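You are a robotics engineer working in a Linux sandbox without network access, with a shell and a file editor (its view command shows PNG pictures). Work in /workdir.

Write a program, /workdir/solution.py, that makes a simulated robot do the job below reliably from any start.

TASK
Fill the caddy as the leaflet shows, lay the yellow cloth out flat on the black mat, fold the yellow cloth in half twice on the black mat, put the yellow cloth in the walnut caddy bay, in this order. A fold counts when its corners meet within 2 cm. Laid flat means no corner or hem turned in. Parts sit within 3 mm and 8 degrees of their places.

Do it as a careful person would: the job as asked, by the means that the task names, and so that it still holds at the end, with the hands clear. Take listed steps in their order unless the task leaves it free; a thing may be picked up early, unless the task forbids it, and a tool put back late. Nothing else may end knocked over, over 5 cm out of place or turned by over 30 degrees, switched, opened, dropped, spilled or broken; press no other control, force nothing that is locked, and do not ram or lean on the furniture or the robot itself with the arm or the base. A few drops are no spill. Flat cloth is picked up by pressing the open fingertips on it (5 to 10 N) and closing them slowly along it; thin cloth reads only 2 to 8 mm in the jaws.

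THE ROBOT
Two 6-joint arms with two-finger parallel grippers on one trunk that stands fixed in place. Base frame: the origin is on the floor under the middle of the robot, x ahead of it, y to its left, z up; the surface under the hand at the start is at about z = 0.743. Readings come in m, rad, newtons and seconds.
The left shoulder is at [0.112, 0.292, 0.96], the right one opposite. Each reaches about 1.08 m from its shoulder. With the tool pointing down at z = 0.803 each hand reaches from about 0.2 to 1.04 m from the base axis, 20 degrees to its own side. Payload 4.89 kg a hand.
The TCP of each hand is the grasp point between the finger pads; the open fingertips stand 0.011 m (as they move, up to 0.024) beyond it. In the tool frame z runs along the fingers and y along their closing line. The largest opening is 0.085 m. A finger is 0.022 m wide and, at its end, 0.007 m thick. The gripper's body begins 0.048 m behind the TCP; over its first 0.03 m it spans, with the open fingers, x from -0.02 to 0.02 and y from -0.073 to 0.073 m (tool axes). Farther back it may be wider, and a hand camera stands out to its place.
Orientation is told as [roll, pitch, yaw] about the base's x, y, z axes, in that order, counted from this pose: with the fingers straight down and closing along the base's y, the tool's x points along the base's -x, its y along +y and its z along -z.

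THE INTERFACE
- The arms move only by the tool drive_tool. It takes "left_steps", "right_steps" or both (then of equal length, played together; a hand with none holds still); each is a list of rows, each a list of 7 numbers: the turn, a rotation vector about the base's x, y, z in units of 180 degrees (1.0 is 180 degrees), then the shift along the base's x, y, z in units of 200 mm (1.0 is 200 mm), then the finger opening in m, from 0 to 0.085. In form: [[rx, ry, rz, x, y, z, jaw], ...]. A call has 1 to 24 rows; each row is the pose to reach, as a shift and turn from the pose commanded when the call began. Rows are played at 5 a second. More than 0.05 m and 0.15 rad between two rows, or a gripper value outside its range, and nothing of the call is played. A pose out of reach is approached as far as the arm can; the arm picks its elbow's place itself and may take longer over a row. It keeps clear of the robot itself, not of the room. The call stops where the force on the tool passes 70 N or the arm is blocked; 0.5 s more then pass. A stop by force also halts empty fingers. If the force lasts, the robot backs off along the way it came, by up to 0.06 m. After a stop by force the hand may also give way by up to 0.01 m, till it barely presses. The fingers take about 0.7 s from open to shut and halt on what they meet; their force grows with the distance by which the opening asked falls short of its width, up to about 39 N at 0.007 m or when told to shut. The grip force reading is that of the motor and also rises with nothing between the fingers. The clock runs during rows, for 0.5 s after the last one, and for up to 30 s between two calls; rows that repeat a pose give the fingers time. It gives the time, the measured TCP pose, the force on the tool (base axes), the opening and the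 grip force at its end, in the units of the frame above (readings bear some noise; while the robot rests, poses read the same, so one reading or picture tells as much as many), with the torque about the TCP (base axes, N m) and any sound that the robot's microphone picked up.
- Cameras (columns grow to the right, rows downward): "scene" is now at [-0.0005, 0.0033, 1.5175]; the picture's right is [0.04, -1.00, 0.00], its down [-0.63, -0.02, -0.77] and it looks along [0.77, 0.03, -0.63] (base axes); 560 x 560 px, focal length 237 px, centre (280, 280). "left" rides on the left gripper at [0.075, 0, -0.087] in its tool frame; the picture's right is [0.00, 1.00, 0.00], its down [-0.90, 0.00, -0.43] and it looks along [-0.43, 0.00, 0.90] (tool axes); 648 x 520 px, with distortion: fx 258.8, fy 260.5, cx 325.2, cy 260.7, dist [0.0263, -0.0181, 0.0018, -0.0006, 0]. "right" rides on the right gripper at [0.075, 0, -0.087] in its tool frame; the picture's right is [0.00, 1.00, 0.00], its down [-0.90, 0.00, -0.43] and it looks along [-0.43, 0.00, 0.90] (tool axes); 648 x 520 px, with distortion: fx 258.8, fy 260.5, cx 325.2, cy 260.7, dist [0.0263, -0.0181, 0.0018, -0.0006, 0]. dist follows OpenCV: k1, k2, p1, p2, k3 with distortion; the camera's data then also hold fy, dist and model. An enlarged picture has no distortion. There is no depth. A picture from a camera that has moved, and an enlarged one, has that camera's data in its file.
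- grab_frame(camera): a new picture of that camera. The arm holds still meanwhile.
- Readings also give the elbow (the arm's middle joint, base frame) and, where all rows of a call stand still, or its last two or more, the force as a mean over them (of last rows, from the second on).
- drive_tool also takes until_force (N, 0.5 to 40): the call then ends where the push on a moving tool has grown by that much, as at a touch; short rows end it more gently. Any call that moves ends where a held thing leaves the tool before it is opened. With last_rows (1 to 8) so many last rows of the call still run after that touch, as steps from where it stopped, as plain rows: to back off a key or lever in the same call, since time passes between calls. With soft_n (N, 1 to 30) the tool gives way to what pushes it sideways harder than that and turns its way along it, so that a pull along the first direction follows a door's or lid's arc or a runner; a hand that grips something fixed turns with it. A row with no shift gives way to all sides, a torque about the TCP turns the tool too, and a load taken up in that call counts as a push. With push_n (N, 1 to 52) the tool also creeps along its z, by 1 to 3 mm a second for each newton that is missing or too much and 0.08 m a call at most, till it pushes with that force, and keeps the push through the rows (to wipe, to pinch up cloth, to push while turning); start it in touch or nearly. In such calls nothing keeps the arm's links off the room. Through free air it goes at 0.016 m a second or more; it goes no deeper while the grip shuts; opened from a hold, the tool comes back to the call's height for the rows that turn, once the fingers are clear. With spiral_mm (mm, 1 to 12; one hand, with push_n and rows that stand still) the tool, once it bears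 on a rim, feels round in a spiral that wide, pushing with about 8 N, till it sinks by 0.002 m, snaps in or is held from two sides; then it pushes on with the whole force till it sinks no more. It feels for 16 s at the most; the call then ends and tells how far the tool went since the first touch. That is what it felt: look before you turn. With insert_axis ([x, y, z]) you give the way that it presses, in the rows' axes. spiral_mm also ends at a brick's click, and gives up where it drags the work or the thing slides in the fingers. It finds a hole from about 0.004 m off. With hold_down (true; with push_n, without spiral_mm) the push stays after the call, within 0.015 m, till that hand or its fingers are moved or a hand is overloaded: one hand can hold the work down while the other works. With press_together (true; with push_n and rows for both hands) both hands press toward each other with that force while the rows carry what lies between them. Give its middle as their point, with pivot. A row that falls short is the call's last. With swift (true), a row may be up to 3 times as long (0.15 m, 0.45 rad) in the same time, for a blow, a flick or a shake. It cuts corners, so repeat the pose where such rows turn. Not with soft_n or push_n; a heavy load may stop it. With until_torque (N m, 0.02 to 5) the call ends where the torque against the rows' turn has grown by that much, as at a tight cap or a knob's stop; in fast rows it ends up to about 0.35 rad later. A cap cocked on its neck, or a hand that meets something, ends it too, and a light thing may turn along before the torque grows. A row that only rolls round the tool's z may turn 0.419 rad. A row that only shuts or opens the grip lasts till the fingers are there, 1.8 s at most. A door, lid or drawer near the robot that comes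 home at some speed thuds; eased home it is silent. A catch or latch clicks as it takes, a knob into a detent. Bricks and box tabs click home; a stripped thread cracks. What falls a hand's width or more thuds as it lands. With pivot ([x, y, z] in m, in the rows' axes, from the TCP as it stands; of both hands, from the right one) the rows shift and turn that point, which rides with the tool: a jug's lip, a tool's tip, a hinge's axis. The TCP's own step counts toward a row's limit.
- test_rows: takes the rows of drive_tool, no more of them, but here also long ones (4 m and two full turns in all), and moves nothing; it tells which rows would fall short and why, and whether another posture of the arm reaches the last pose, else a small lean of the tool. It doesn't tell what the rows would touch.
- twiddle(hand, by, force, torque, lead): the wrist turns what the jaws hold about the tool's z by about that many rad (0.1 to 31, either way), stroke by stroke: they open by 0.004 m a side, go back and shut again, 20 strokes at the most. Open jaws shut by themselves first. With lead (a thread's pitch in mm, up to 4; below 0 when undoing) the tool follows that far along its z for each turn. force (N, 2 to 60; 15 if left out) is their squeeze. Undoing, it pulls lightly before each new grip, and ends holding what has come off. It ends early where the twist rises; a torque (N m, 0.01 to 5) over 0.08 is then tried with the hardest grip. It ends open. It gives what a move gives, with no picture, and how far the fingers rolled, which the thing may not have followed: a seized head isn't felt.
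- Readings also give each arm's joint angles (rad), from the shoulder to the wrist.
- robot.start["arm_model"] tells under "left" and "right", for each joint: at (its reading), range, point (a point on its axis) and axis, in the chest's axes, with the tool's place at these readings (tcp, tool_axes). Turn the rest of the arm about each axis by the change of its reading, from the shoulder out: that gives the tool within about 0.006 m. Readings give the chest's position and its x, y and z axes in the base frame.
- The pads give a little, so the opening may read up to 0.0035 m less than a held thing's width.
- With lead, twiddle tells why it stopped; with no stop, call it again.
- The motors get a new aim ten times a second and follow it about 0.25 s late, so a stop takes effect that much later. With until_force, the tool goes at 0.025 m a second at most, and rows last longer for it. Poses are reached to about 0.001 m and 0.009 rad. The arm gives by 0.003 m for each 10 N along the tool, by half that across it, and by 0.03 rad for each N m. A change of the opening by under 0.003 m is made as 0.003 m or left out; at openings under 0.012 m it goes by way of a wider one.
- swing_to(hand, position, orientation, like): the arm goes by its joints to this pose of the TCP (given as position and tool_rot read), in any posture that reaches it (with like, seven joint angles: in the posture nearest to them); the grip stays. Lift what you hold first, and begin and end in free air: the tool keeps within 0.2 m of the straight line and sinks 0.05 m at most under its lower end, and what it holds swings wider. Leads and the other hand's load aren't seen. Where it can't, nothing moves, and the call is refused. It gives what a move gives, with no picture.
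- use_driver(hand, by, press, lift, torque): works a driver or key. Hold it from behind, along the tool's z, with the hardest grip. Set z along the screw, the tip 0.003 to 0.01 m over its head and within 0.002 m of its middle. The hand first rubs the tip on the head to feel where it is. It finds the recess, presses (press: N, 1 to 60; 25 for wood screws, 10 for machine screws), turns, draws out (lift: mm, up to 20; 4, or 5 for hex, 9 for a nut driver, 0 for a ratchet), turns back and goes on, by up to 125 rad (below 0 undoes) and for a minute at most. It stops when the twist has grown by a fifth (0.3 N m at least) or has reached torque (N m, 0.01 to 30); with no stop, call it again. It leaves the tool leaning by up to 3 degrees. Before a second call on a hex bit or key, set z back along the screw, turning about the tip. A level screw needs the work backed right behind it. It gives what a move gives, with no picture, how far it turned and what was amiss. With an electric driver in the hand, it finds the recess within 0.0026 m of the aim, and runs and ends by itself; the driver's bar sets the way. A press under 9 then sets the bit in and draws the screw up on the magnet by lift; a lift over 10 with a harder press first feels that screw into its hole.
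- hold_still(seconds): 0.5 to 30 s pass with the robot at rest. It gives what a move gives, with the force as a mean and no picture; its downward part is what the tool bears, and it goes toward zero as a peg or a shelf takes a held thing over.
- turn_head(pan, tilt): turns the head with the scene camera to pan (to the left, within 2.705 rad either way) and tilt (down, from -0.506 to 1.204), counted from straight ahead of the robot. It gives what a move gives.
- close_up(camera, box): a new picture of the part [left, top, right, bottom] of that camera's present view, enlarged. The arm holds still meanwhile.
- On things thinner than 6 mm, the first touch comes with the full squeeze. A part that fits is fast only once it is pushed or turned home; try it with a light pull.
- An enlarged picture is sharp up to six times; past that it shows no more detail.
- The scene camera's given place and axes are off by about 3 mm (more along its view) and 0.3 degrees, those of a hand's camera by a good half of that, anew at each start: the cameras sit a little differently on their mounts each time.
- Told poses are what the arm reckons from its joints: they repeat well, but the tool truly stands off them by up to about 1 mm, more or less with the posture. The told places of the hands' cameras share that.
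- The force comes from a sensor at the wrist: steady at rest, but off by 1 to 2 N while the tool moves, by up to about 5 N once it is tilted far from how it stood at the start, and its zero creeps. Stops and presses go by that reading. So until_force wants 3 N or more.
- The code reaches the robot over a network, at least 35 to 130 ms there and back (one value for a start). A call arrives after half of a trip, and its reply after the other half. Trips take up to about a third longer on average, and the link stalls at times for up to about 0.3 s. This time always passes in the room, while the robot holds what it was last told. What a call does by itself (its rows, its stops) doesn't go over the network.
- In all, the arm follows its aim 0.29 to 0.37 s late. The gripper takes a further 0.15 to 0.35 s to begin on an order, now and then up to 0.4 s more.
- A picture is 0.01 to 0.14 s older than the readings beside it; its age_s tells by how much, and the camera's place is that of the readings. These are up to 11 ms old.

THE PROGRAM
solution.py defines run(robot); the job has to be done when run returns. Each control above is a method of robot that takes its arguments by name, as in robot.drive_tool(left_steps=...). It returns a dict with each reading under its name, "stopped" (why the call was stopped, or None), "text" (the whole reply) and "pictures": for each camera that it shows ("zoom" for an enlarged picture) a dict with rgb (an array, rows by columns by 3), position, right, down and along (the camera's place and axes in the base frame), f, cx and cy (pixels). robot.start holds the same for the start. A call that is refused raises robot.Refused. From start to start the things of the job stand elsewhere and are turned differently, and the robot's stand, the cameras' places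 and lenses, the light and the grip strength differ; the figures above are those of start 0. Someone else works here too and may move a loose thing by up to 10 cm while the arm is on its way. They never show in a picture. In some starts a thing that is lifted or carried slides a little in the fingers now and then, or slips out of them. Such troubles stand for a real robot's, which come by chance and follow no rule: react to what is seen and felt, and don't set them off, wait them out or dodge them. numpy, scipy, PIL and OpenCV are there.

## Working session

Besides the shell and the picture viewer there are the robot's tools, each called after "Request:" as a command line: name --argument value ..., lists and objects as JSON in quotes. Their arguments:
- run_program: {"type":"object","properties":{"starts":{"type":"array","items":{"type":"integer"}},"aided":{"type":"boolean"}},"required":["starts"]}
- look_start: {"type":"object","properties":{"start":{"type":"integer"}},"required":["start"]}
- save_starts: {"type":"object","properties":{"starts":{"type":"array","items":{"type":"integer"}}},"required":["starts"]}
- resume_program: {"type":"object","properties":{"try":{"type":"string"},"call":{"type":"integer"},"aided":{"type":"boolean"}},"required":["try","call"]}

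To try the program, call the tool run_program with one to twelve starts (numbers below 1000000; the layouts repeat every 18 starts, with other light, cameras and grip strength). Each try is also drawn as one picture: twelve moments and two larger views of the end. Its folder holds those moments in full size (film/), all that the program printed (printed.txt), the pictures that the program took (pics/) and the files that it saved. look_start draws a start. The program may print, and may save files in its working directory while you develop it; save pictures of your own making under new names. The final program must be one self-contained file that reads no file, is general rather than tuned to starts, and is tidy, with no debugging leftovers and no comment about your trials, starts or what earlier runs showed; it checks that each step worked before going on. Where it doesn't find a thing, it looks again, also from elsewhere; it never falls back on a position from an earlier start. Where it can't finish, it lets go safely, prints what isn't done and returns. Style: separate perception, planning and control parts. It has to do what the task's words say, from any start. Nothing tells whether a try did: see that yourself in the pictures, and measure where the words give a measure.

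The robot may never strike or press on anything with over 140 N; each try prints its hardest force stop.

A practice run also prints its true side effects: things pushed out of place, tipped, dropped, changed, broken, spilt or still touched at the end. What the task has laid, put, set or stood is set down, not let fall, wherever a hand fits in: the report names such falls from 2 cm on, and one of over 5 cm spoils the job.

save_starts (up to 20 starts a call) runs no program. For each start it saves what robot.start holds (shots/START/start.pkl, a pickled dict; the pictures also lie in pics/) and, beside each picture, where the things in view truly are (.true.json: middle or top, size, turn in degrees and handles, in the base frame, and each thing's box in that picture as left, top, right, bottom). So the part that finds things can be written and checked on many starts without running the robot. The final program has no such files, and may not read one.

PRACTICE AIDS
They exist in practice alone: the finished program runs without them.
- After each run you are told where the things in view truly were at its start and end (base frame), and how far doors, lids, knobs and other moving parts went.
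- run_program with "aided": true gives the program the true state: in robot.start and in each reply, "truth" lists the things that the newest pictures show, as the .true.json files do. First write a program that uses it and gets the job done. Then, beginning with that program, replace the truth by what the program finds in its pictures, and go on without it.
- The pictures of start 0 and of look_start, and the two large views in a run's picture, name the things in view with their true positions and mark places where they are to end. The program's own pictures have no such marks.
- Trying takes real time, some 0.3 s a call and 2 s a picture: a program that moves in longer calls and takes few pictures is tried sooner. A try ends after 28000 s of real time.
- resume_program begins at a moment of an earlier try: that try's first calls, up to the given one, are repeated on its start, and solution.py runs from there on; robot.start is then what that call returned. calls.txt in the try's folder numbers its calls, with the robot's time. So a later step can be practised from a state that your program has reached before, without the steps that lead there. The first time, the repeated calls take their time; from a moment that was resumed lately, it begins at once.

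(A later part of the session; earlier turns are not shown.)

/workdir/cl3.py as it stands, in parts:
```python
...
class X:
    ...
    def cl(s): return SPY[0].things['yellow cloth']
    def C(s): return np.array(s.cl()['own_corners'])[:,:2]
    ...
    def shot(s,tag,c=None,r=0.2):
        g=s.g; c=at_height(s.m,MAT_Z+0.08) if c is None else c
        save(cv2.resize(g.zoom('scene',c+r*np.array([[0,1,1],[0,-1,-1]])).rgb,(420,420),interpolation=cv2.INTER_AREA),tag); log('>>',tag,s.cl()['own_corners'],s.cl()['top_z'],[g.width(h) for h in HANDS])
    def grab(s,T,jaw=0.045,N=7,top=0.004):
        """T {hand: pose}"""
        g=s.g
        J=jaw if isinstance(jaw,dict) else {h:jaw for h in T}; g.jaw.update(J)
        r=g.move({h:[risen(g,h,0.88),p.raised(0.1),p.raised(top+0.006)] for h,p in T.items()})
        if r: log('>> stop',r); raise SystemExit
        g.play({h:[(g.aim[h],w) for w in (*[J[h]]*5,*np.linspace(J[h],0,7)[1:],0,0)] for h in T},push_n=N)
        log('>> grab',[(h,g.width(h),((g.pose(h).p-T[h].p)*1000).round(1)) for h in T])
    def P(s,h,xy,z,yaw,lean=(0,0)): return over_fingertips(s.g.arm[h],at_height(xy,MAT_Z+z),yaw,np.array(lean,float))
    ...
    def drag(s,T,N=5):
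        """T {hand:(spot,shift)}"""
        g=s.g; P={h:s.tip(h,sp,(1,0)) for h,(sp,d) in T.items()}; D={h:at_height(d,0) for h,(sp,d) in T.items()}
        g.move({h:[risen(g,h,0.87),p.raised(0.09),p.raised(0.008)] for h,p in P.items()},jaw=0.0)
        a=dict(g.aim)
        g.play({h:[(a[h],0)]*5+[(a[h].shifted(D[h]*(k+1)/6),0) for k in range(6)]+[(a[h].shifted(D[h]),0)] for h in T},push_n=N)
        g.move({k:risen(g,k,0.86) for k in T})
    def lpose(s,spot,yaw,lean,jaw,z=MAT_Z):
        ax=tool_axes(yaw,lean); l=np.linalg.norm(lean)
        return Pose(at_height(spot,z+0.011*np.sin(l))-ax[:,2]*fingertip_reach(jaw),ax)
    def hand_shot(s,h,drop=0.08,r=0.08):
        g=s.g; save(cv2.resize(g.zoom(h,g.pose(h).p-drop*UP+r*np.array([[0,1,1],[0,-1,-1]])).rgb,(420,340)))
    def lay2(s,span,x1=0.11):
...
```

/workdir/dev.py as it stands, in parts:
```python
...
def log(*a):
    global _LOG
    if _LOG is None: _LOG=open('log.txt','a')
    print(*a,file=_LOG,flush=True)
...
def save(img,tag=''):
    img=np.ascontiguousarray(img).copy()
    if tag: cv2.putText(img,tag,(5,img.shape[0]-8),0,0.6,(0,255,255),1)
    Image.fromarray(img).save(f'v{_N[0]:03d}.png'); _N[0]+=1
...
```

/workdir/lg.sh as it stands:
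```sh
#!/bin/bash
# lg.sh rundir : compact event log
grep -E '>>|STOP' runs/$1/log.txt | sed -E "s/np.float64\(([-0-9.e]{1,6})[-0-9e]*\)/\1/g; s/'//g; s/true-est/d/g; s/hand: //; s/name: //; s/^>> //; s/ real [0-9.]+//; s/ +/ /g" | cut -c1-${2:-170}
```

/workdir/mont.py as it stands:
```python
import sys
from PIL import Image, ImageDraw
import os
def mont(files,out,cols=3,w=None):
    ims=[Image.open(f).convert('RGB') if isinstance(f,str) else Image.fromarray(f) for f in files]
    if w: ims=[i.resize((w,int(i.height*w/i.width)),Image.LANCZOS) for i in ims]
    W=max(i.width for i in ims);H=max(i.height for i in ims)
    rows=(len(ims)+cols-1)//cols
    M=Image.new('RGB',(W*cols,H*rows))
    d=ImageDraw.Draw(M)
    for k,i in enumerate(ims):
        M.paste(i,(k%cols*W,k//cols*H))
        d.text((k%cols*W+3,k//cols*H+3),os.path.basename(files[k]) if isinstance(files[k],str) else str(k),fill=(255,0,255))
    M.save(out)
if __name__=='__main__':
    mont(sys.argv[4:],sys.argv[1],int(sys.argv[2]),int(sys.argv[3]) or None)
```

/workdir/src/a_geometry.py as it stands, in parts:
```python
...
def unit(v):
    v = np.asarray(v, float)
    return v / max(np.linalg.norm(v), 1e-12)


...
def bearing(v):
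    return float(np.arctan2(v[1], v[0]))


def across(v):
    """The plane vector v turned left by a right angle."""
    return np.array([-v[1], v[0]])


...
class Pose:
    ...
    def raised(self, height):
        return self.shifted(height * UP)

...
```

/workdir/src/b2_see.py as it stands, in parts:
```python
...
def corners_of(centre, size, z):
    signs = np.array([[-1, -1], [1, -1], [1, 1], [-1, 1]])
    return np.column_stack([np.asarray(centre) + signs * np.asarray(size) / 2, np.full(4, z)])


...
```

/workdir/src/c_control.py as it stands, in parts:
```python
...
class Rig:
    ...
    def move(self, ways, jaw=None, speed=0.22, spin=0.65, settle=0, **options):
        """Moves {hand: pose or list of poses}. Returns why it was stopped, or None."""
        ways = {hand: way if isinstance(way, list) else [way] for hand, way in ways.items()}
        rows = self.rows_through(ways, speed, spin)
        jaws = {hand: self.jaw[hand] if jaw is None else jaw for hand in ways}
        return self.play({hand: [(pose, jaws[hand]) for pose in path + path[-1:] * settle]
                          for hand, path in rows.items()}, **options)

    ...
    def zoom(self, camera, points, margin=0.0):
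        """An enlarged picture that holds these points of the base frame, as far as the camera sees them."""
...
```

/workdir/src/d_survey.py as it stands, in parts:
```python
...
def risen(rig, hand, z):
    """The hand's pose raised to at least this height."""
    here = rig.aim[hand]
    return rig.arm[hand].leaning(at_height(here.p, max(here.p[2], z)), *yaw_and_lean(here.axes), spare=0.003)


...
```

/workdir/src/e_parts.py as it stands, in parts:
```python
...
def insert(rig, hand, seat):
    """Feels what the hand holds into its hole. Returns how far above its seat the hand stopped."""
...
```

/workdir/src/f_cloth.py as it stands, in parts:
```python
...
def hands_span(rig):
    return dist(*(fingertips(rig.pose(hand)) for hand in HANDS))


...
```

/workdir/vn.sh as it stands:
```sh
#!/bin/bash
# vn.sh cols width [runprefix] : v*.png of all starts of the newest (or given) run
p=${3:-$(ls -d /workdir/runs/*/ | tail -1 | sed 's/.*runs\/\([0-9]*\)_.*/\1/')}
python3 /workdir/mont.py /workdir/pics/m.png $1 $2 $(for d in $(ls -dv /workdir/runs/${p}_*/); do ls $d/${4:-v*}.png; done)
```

Request:
resume_program --try "028_start3" --call 234 --aided true

```text
start 3: the program ran to its end; ended at 529 s after 34 calls; force stops 0; side effects: none; picture: runs/029_start3/film.png
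truly, at the start (base frame, m): table oil bottle middle [0.788, 0.533, 0.784], turned 150.0 degrees; wood soap bottle middle [0.946, 0.446, 0.78], turned -131.0 degrees; touch up pen middle [0.834, 0.404, 0.792], turned -99.0 degrees; cork block middle [0.743, 0.326, 0.763], turned -26.0 degrees; wax tin middle [0.936, 0.218, 0.758], turned 126.0 degrees; wax applicator middle [0.638, 0.325, 0.765], turned 30.0 degrees; filler stick middle [0.923, 0.308, 0.766], turned 73.0 degrees; filler stick middle [0.839, 0.513, 0.766], turned 115.0 degrees; filler stick middle [0.658, 0.227, 0.766], turned 8.0 degrees; yellow cloth middle [0.555, 0.378, 0.766], its own corners [[0.503, 0.376, 0.741], [0.542, 0.266, 0.741], [0.495, 0.334, 0.753], [0.604, 0.476, 0.741]], 20% lying open; black mat top [0.662, 0.015, 0.743], turned -90.0 degrees; walnut caddy bay top [0.601, -0.305, 0.746], turned -90.0 degrees; pen holder middle [0.769, 0.415, 0.752], turned -99.0 degrees; walnut caddy middle [0.657, -0.305, 0.757], turned -90.0 degrees; leaflet middle [0.978, -0.08, 0.873], turned -87.0 degrees
truly, at the end (base frame, m): table oil bottle middle [0.788, 0.533, 0.784], turned 150.0 degrees; wood soap bottle middle [0.946, 0.446, 0.78], turned -131.0 degrees; touch up pen middle [0.834, 0.404, 0.792], turned -99.0 degrees; cork block middle [0.743, 0.326, 0.763], turned -26.0 degrees; wax tin middle [0.936, 0.218, 0.758], turned 126.0 degrees; wax applicator middle [0.638, 0.325, 0.765], turned 30.0 degrees; filler stick middle [0.923, 0.308, 0.766], turned 73.0 degrees; filler stick middle [0.839, 0.513, 0.766], turned 115.0 degrees; filler stick middle [0.658, 0.227, 0.766], turned 8.0 degrees; yellow cloth middle [0.622, 0.054, 0.755], its own corners [[0.72, 0.148, 0.744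], [0.71, 0.05, 0.743], [0.671, -0.049, 0.744], [0.669, -0.052, 0.744]], 34% lying open; black mat top [0.662, 0.015, 0.743], turned -90.0 degrees; leaflet middle [0.978, -0.08, 0.873], turned -87.0 degrees; pen holder middle [0.769, 0.415, 0.752], turned -99.0 degrees
```

```bash
cd /workdir; ./lg.sh 029_start3 260; ./vn.sh 6 260 029 '[hv]00[1-9]*'; grep close_up runs/029_start3/calls.txt | tail -11 | cut -d' ' -f1 | tr '\n' ' '
```

```text
start [[0.684, 0.164, 0.744], [0.683, -0.13, 0.747], [0.683, -0.132, 0.748], [0.684, 0.166, 0.744]] 0.75 [0.02, 0.0853]
0 staggered 0.5 [] {} [[0.684, 0.164, 0.744], [0.683, -0.13, 0.747], [0.682, -0.13, 0.747], [0.684, 0.163, 0.745]]
grab [(left, 0.0015, array([ 4.1, -0.8, 4.5])), (right, 0.002, array([-3.4, 0.4, 4.8]))]
hang2 [[0.593, 0.069, 0.744], [0.59, -0.037, 0.744], [0.671, 0.002, 0.781], [0.663, 0.009, 0.784]] 0.931 [0.0015, 0.002]
swing None
swung [[0.728, 0.153, 0.744], [0.73, 0.033, 0.745], [0.749, -0.044, 0.784], [0.776, -0.051, 0.789]] 0.931 [0.0015, 0.0015]
lay None
down [[0.719, 0.148, 0.744], [0.71, 0.05, 0.744], [0.671, -0.049, 0.744], [0.668, -0.052, 0.744]] 0.792 [0.0015, 0.0015]
1 fold2 0.31 [] {} [[0.72, 0.148, 0.744], [0.71, 0.05, 0.743], [0.671, -0.049, 0.744], [0.669, -0.052, 0.744]]
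244 246 248 251 253 255 256 259 261 266 268 
```

View /workdir/pics/m.png

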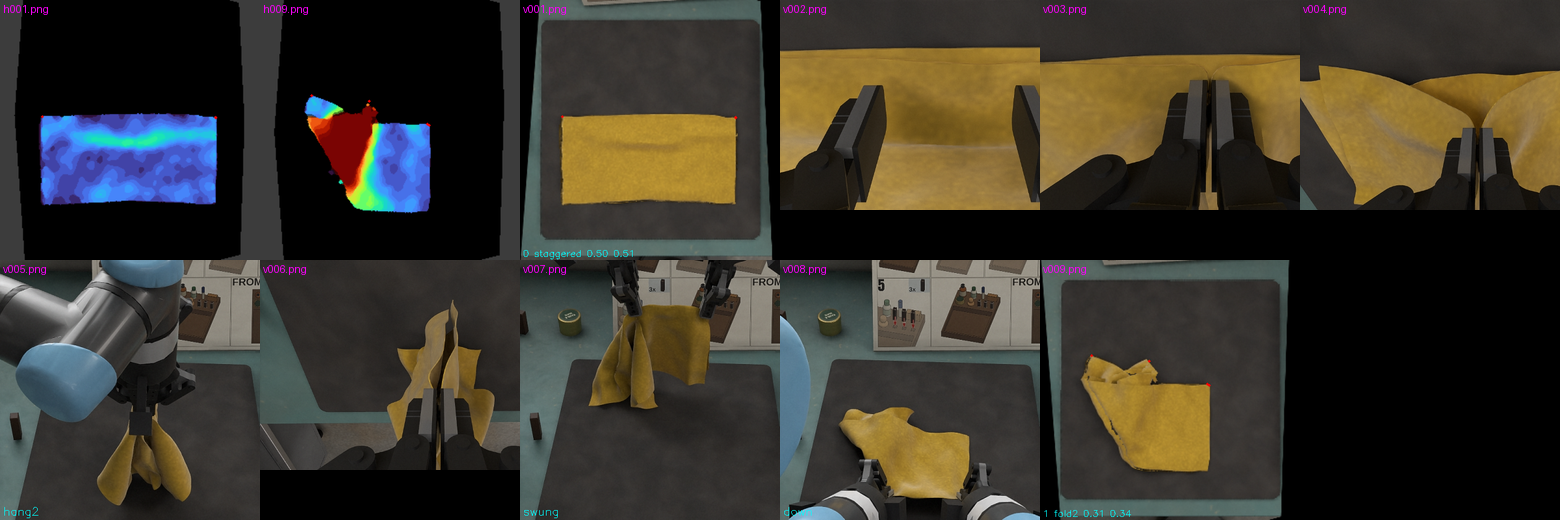

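```bash
cd /workdir; sed -i 's/p.raised(0.1),p.raised(top+0.006)\] for h,p in T.items()})/p.raised(0.1),p.shifted(-p.axes[:,2]*(top+0.006))] for h,p in T.items()})/' cl3.py
cat > solution.py <<'EOF'
import sys,os
sys.path.insert(0,'/workdir')
from cl3 import *
def run(robot):
    x=X(robot); g=x.g; m=x.m
    x.shot('start'); C=x.C()
    mid=(C[0]+C[1])/2; e=unit(C[0]-C[1]); n=-across(e); far,near=0.003,-0.142
    x.drag({RIGHT:(mid+n*(far-0.012),-n*0.02)})
    yaw=bearing(n); jaw=0.052
    T={LEFT:x.lpose(mid+n*(near+0.012),yaw,n*0.25,jaw),RIGHT:x.lpose(mid+n*(far-0.0145),yaw+np.pi,-n*0.2,jaw)}
    g.move({RIGHT:[risen(g,RIGHT,0.9),T[RIGHT].raised(0.1),T[RIGHT].raised(0.015)]},jaw=jaw); x.hand_shot(RIGHT,0.03,0.05)
    x.grab(T,jaw,top=0.01); x.hand_shot(RIGHT,0.03,0.05)
    g.move({h:g.aim[h].raised(0.06) for h in HANDS},speed=0.08); x.hand_shot(RIGHT)
    g.move({h:g.aim[h].raised(0.11) for h in HANDS},speed=0.08,settle=3); x.shot('hang2'); x.hand_shot(RIGHT)
    x.lay2(hands_span(g))
EOF
```

```text
(no output)
```

Request:
resume_program --try "028_start3" --call 234 --aided true

```text
start 3: the program ran to its end; ended at 522 s after 30 calls; force stops 0; side effects: none; picture: runs/030_start3/film.png
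truly, at the start (base frame, m): table oil bottle middle [0.788, 0.533, 0.784], turned 150.0 degrees; wood soap bottle middle [0.946, 0.446, 0.78], turned -131.0 degrees; touch up pen middle [0.834, 0.404, 0.792], turned -99.0 degrees; cork block middle [0.743, 0.326, 0.763], turned -26.0 degrees; wax tin middle [0.936, 0.218, 0.758], turned 126.0 degrees; wax applicator middle [0.638, 0.325, 0.765], turned 30.0 degrees; filler stick middle [0.923, 0.308, 0.766], turned 73.0 degrees; filler stick middle [0.839, 0.513, 0.766], turned 115.0 degrees; filler stick middle [0.658, 0.227, 0.766], turned 8.0 degrees; yellow cloth middle [0.555, 0.378, 0.766], its own corners [[0.503, 0.376, 0.741], [0.542, 0.266, 0.741], [0.495, 0.334, 0.753], [0.604, 0.476, 0.741]], 20% lying open; black mat top [0.662, 0.015, 0.743], turned -90.0 degrees; walnut caddy bay top [0.601, -0.305, 0.746], turned -90.0 degrees; pen holder middle [0.769, 0.415, 0.752], turned -99.0 degrees; walnut caddy middle [0.657, -0.305, 0.757], turned -90.0 degrees; leaflet middle [0.978, -0.08, 0.873], turned -87.0 degrees
truly, at the end (base frame, m): table oil bottle middle [0.788, 0.533, 0.784], turned 150.0 degrees; wood soap bottle middle [0.946, 0.446, 0.78], turned -131.0 degrees; touch up pen middle [0.834, 0.404, 0.792], turned -99.0 degrees; cork block middle [0.743, 0.326, 0.763], turned -26.0 degrees; wax tin middle [0.936, 0.218, 0.758], turned 126.0 degrees; wax applicator middle [0.638, 0.325, 0.765], turned 30.0 degrees; filler stick middle [0.923, 0.308, 0.766], turned 73.0 degrees; filler stick middle [0.839, 0.513, 0.766], turned 115.0 degrees; filler stick middle [0.658, 0.227, 0.766], turned 8.0 degrees; yellow cloth middle [0.596, 0.003, 0.747], its own corners [[0.65, -0.082, 0.744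], [0.664, -0.065, 0.744], [0.656, -0.069, 0.744], [0.644, -0.08, 0.747]], 27% lying open; black mat top [0.662, 0.015, 0.743], turned -90.0 degrees; leaflet middle [0.978, -0.08, 0.873], turned -87.0 degrees; pen holder middle [0.769, 0.415, 0.752], turned -99.0 degrees
```

```bash
cd /workdir; ./lg.sh 030_start3 260; ./vn.sh 5 300 030 '[hv]00[1-9]*'; grep close_up runs/030_start3/calls.txt | tail -11 | cut -d' ' -f1 | tr '\n' ' '
```

```text
start [[0.684, 0.164, 0.744], [0.683, -0.13, 0.747], [0.683, -0.132, 0.748], [0.684, 0.166, 0.744]] 0.75 [0.02, 0.0853]
grab [(left, 0.0056, array([-0.2, -0.4, 3.8])), (right, 0.0024, array([-0. , 1.2, 4.7]))]
hang2 [[0.707, 0.03, 0.802], [0.689, 0.012, 0.785], [0.692, 0.015, 0.793], [0.688, 0.04, 0.804]] 0.927 [0.002, 0.0024]
swing None
swung [[0.781, -0.081, 0.807], [0.764, -0.062, 0.791], [0.767, -0.065, 0.8], [0.791, -0.062, 0.808]] 0.931 [0.002, 0.0024]
lay None
down [[0.65, -0.082, 0.744], [0.664, -0.065, 0.744], [0.656, -0.069, 0.744], [0.644, -0.08, 0.746]] 0.779 [0.002, 0.0024]
0 fold2 0.25 [] {} [[0.65, -0.082, 0.744], [0.664, -0.065, 0.744], [0.656, -0.069, 0.744], [0.644, -0.08, 0.747]]
234 239 244 247 249 251 252 255 257 262 264 
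```

View /workdir/pics/m.png

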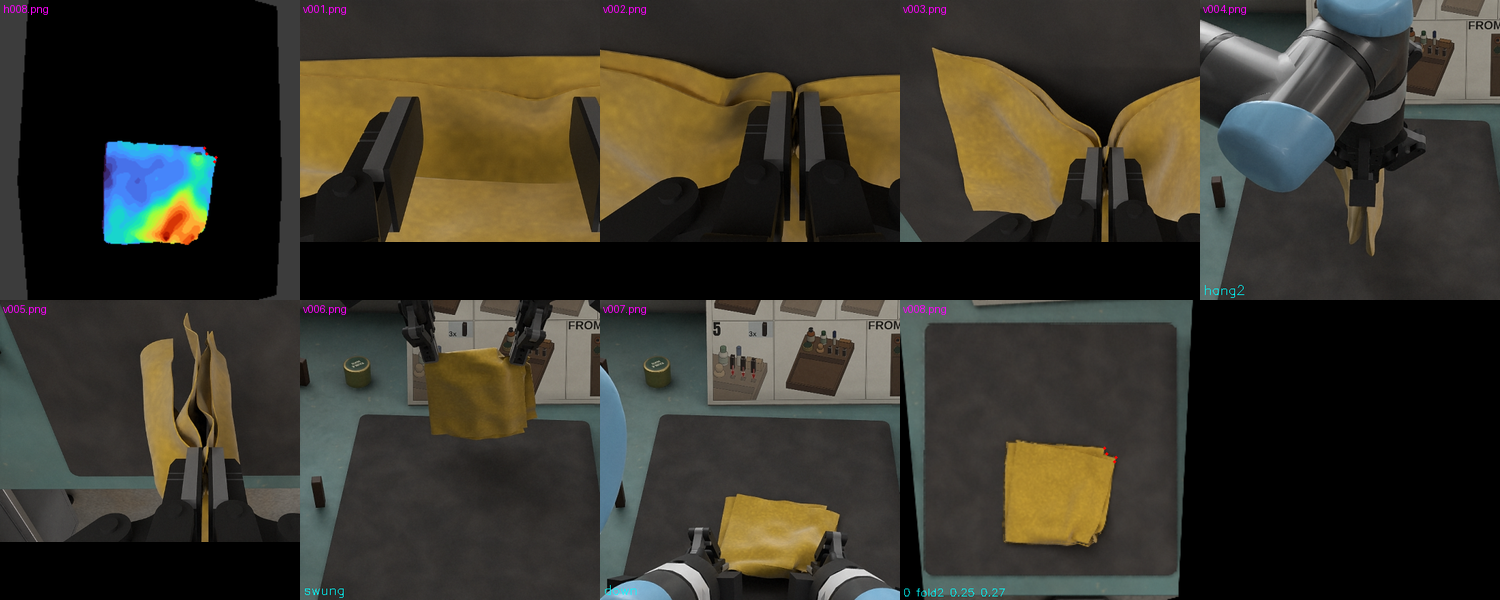

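```bash
cd /workdir; ls runs/030_start3/pics | grep zoom.png | tr '\n' ' '; python3 - <<'EOF'
import glob,numpy as np
from PIL import Image
fs=sorted(glob.glob('/workdir/runs/030_start3/pics/*zoom.png'))
print(len(fs))
ims=[np.array(Image.open(f).convert('RGB')) for f in fs[1:4]]
ims=[i for i in ims if i.shape[0]==520][-2:] if ims[0].shape[0]!=520 else ims[:2]
Image.fromarray(np.clip(np.hstack(ims)*1.4,0,255).astype(np.uint8)).save('/workdir/pics/m.png')
EOF
```

```text
281_zoom.png 286_zoom.png 291_zoom.png 295_zoom.png 297_zoom.png 299_zoom.png 300_zoom.png 303_zoom.png 305_zoom.png 311_zoom.png 313_zoom.png 11
```

View /workdir/pics/m.png

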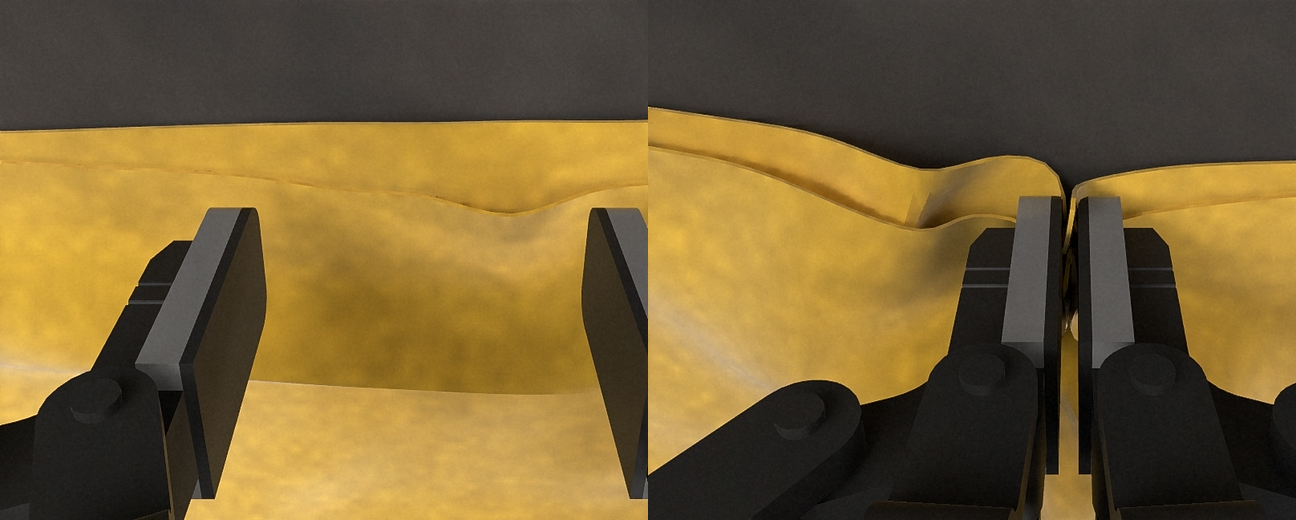

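```bash
cd /workdir; cat > solution.py <<'EOF'
import sys,os
sys.path.insert(0,'/workdir')
from cl3 import *
def run(robot):
    x=X(robot); g=x.g; m=x.m
    x.shot('start'); C=x.C()
    mid=(C[0]+C[1])/2; e=unit(C[0]-C[1]); n=-across(e); far,near=0.003,-0.142
    yaw=bearing(n); jaw=0.052; a=mid+n*(near+0.012)
    g.move({RIGHT:[risen(g,RIGHT,0.9),x.lpose(mid+n*0.0,yaw+np.pi,-n*0.35,0.085).raised(0.08)]},jaw=0.085)
    x.grab({LEFT:x.lpose(a,yaw,n*0.0,jaw)},jaw,top=0.01)
    def see(tag):
        save(cv2.resize(g.zoom(RIGHT,corners_of(mid-n*0.02,(0.1,0.24),MAT_Z+0.02)).rgb,(420,340)),tag); log('>>',tag,x.cl()['own_corners'])
    see('pinched')
    for z,l in ((0.02,0.2),(0.035,0.4),(0.06,0.5),(0.09,0.5)):
        g.move({LEFT:x.P(LEFT,a,z,yaw,n*l)},speed=0.06,spin=0.4,settle=1); see(f'{z} {l}')
EOF
```

```text
(no output)
```

Request:
resume_program --try "028_start3" --call 234 --aided true

```text
start 3: the program ran to its end; ended at 487 s after 17 calls; force stops 0; side effects: ck cloth is still touched; picture: runs/031_start3/film.png
truly, at the start (base frame, m): table oil bottle middle [0.788, 0.533, 0.784], turned 150.0 degrees; wood soap bottle middle [0.946, 0.446, 0.78], turned -131.0 degrees; touch up pen middle [0.834, 0.404, 0.792], turned -99.0 degrees; cork block middle [0.743, 0.326, 0.763], turned -26.0 degrees; wax tin middle [0.936, 0.218, 0.758], turned 126.0 degrees; wax applicator middle [0.638, 0.325, 0.765], turned 30.0 degrees; filler stick middle [0.923, 0.308, 0.766], turned 73.0 degrees; filler stick middle [0.839, 0.513, 0.766], turned 115.0 degrees; filler stick middle [0.658, 0.227, 0.766], turned 8.0 degrees; yellow cloth middle [0.555, 0.378, 0.766], its own corners [[0.503, 0.376, 0.741], [0.542, 0.266, 0.741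], [0.495, 0.334, 0.753], [0.604, 0.476, 0.741]], 20% lying open; black mat top [0.662, 0.015, 0.743], turned -90.0 degrees; walnut caddy bay top [0.601, -0.305, 0.746], turned -90.0 degrees; pen holder middle [0.769, 0.415, 0.752], turned -99.0 degrees; walnut caddy middle [0.657, -0.305, 0.757], turned -90.0 degrees; leaflet middle [0.978, -0.08, 0.873], turned -87.0 degrees
truly, at the end (base frame, m): table oil bottle middle [0.788, 0.533, 0.784], turned 150.0 degrees; wood soap bottle middle [0.946, 0.446, 0.78], turned -131.0 degrees; touch up pen middle [0.834, 0.404, 0.792], turned -99.0 degrees; cork block middle [0.743, 0.326, 0.763], turned -26.0 degrees; wax tin middle [0.936, 0.218, 0.758], turned 126.0 degrees; wax applicator middle [0.638, 0.325, 0.765], turned 30.0 degrees; filler stick middle [0.923, 0.308, 0.766], turned 73.0 degrees; filler stick middle [0.839, 0.513, 0.766], turned 115.0 degrees; filler stick middle [0.658, 0.227, 0.766], turned 8.0 degrees; yellow cloth middle [0.596, 0.016, 0.775], its own corners [[0.656, 0.145, 0.744], [0.658, -0.102, 0.75], [0.649, -0.08, 0.747], [0.654, 0.117, 0.745]], 36% lying open; black mat top [0.662, 0.015, 0.743], turned -90.0 degrees; walnut caddy bay top [0.601, -0.305, 0.746], turned -90.0 degrees; leaflet middle [0.978, -0.08, 0.873], turned -87.0 degrees; walnut caddy middle [0.657, -0.305, 0.757], turned -90.0 degrees; pen holder middle [0.769, 0.415, 0.752], turned -99.0 degrees
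```

```bash
cd /workdir; ./lg.sh 031_start3 260; ./vn.sh 5 300 031 '[hv]00[1-9]*'; grep close_up runs/031_start3/calls.txt | tail -5 | cut -d' ' -f1 | tr '\n' ' '
```

```text
start [[0.684, 0.164, 0.744], [0.683, -0.13, 0.747], [0.683, -0.132, 0.748], [0.684, 0.166, 0.744]] 0.75 [0.02, 0.0853]
grab [(left, 0.0064, array([0.4, 0.3, 5.4]))]
pinched [[0.678, 0.164, 0.744], [0.677, -0.129, 0.749], [0.672, -0.124, 0.748], [0.674, 0.156, 0.748]]
0.02 0.2 [[0.678, 0.163, 0.744], [0.677, -0.129, 0.749], [0.673, -0.12, 0.749], [0.674, 0.152, 0.748]]
0.035 0.4 [[0.678, 0.162, 0.744], [0.676, -0.127, 0.75], [0.671, -0.113, 0.749], [0.673, 0.143, 0.747]]
0.06 0.5 [[0.672, 0.159, 0.744], [0.669, -0.119, 0.75], [0.662, -0.1, 0.748], [0.668, 0.133, 0.746]]
0.09 0.5 [[0.656, 0.145, 0.744], [0.658, -0.102, 0.75], [0.649, -0.08, 0.747], [0.654, 0.117, 0.745]]
243 245 247 249 251 
```

View /workdir/pics/m.png

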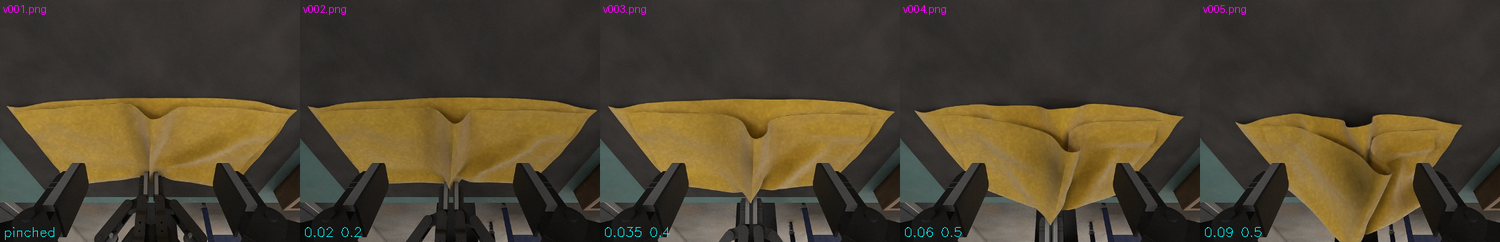

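```bash
cd /workdir; ls; wc -l src/*.py
```

```text
__pycache__
cl0.py
cl1.py
cl2.py
cl3.py
colstat.py
dev.py
last.sh
lg.sh
lib0.py
mont.py
pics
runs
shots
solution.py
src
start0
t_arm.py
t_cal.py
t_cal2.py
t_col.py
t_find.py
t_find2.py
t_hand.py
t_learn.py
t_p.py
t_plan.py
t_rel.py
t_rng.py
t_sc.py
t_st.py
t_sv.py
t_tab.py
t_w.py
t_x.py
t_z.py
tab.py
vn.sh
vv.sh
   326 src/a_geometry.py
   105 src/b1_kit.py
   259 src/b2_see.py
   397 src/b3_parts.py
   136 src/b4_cloth.py
   223 src/b9_plan_parts.py
   151 src/b9z_plan_cloth.py
   130 src/c_control.py
   100 src/d_survey.py
   215 src/e_parts.py
   152 src/f_cloth.py
  2194 total
```

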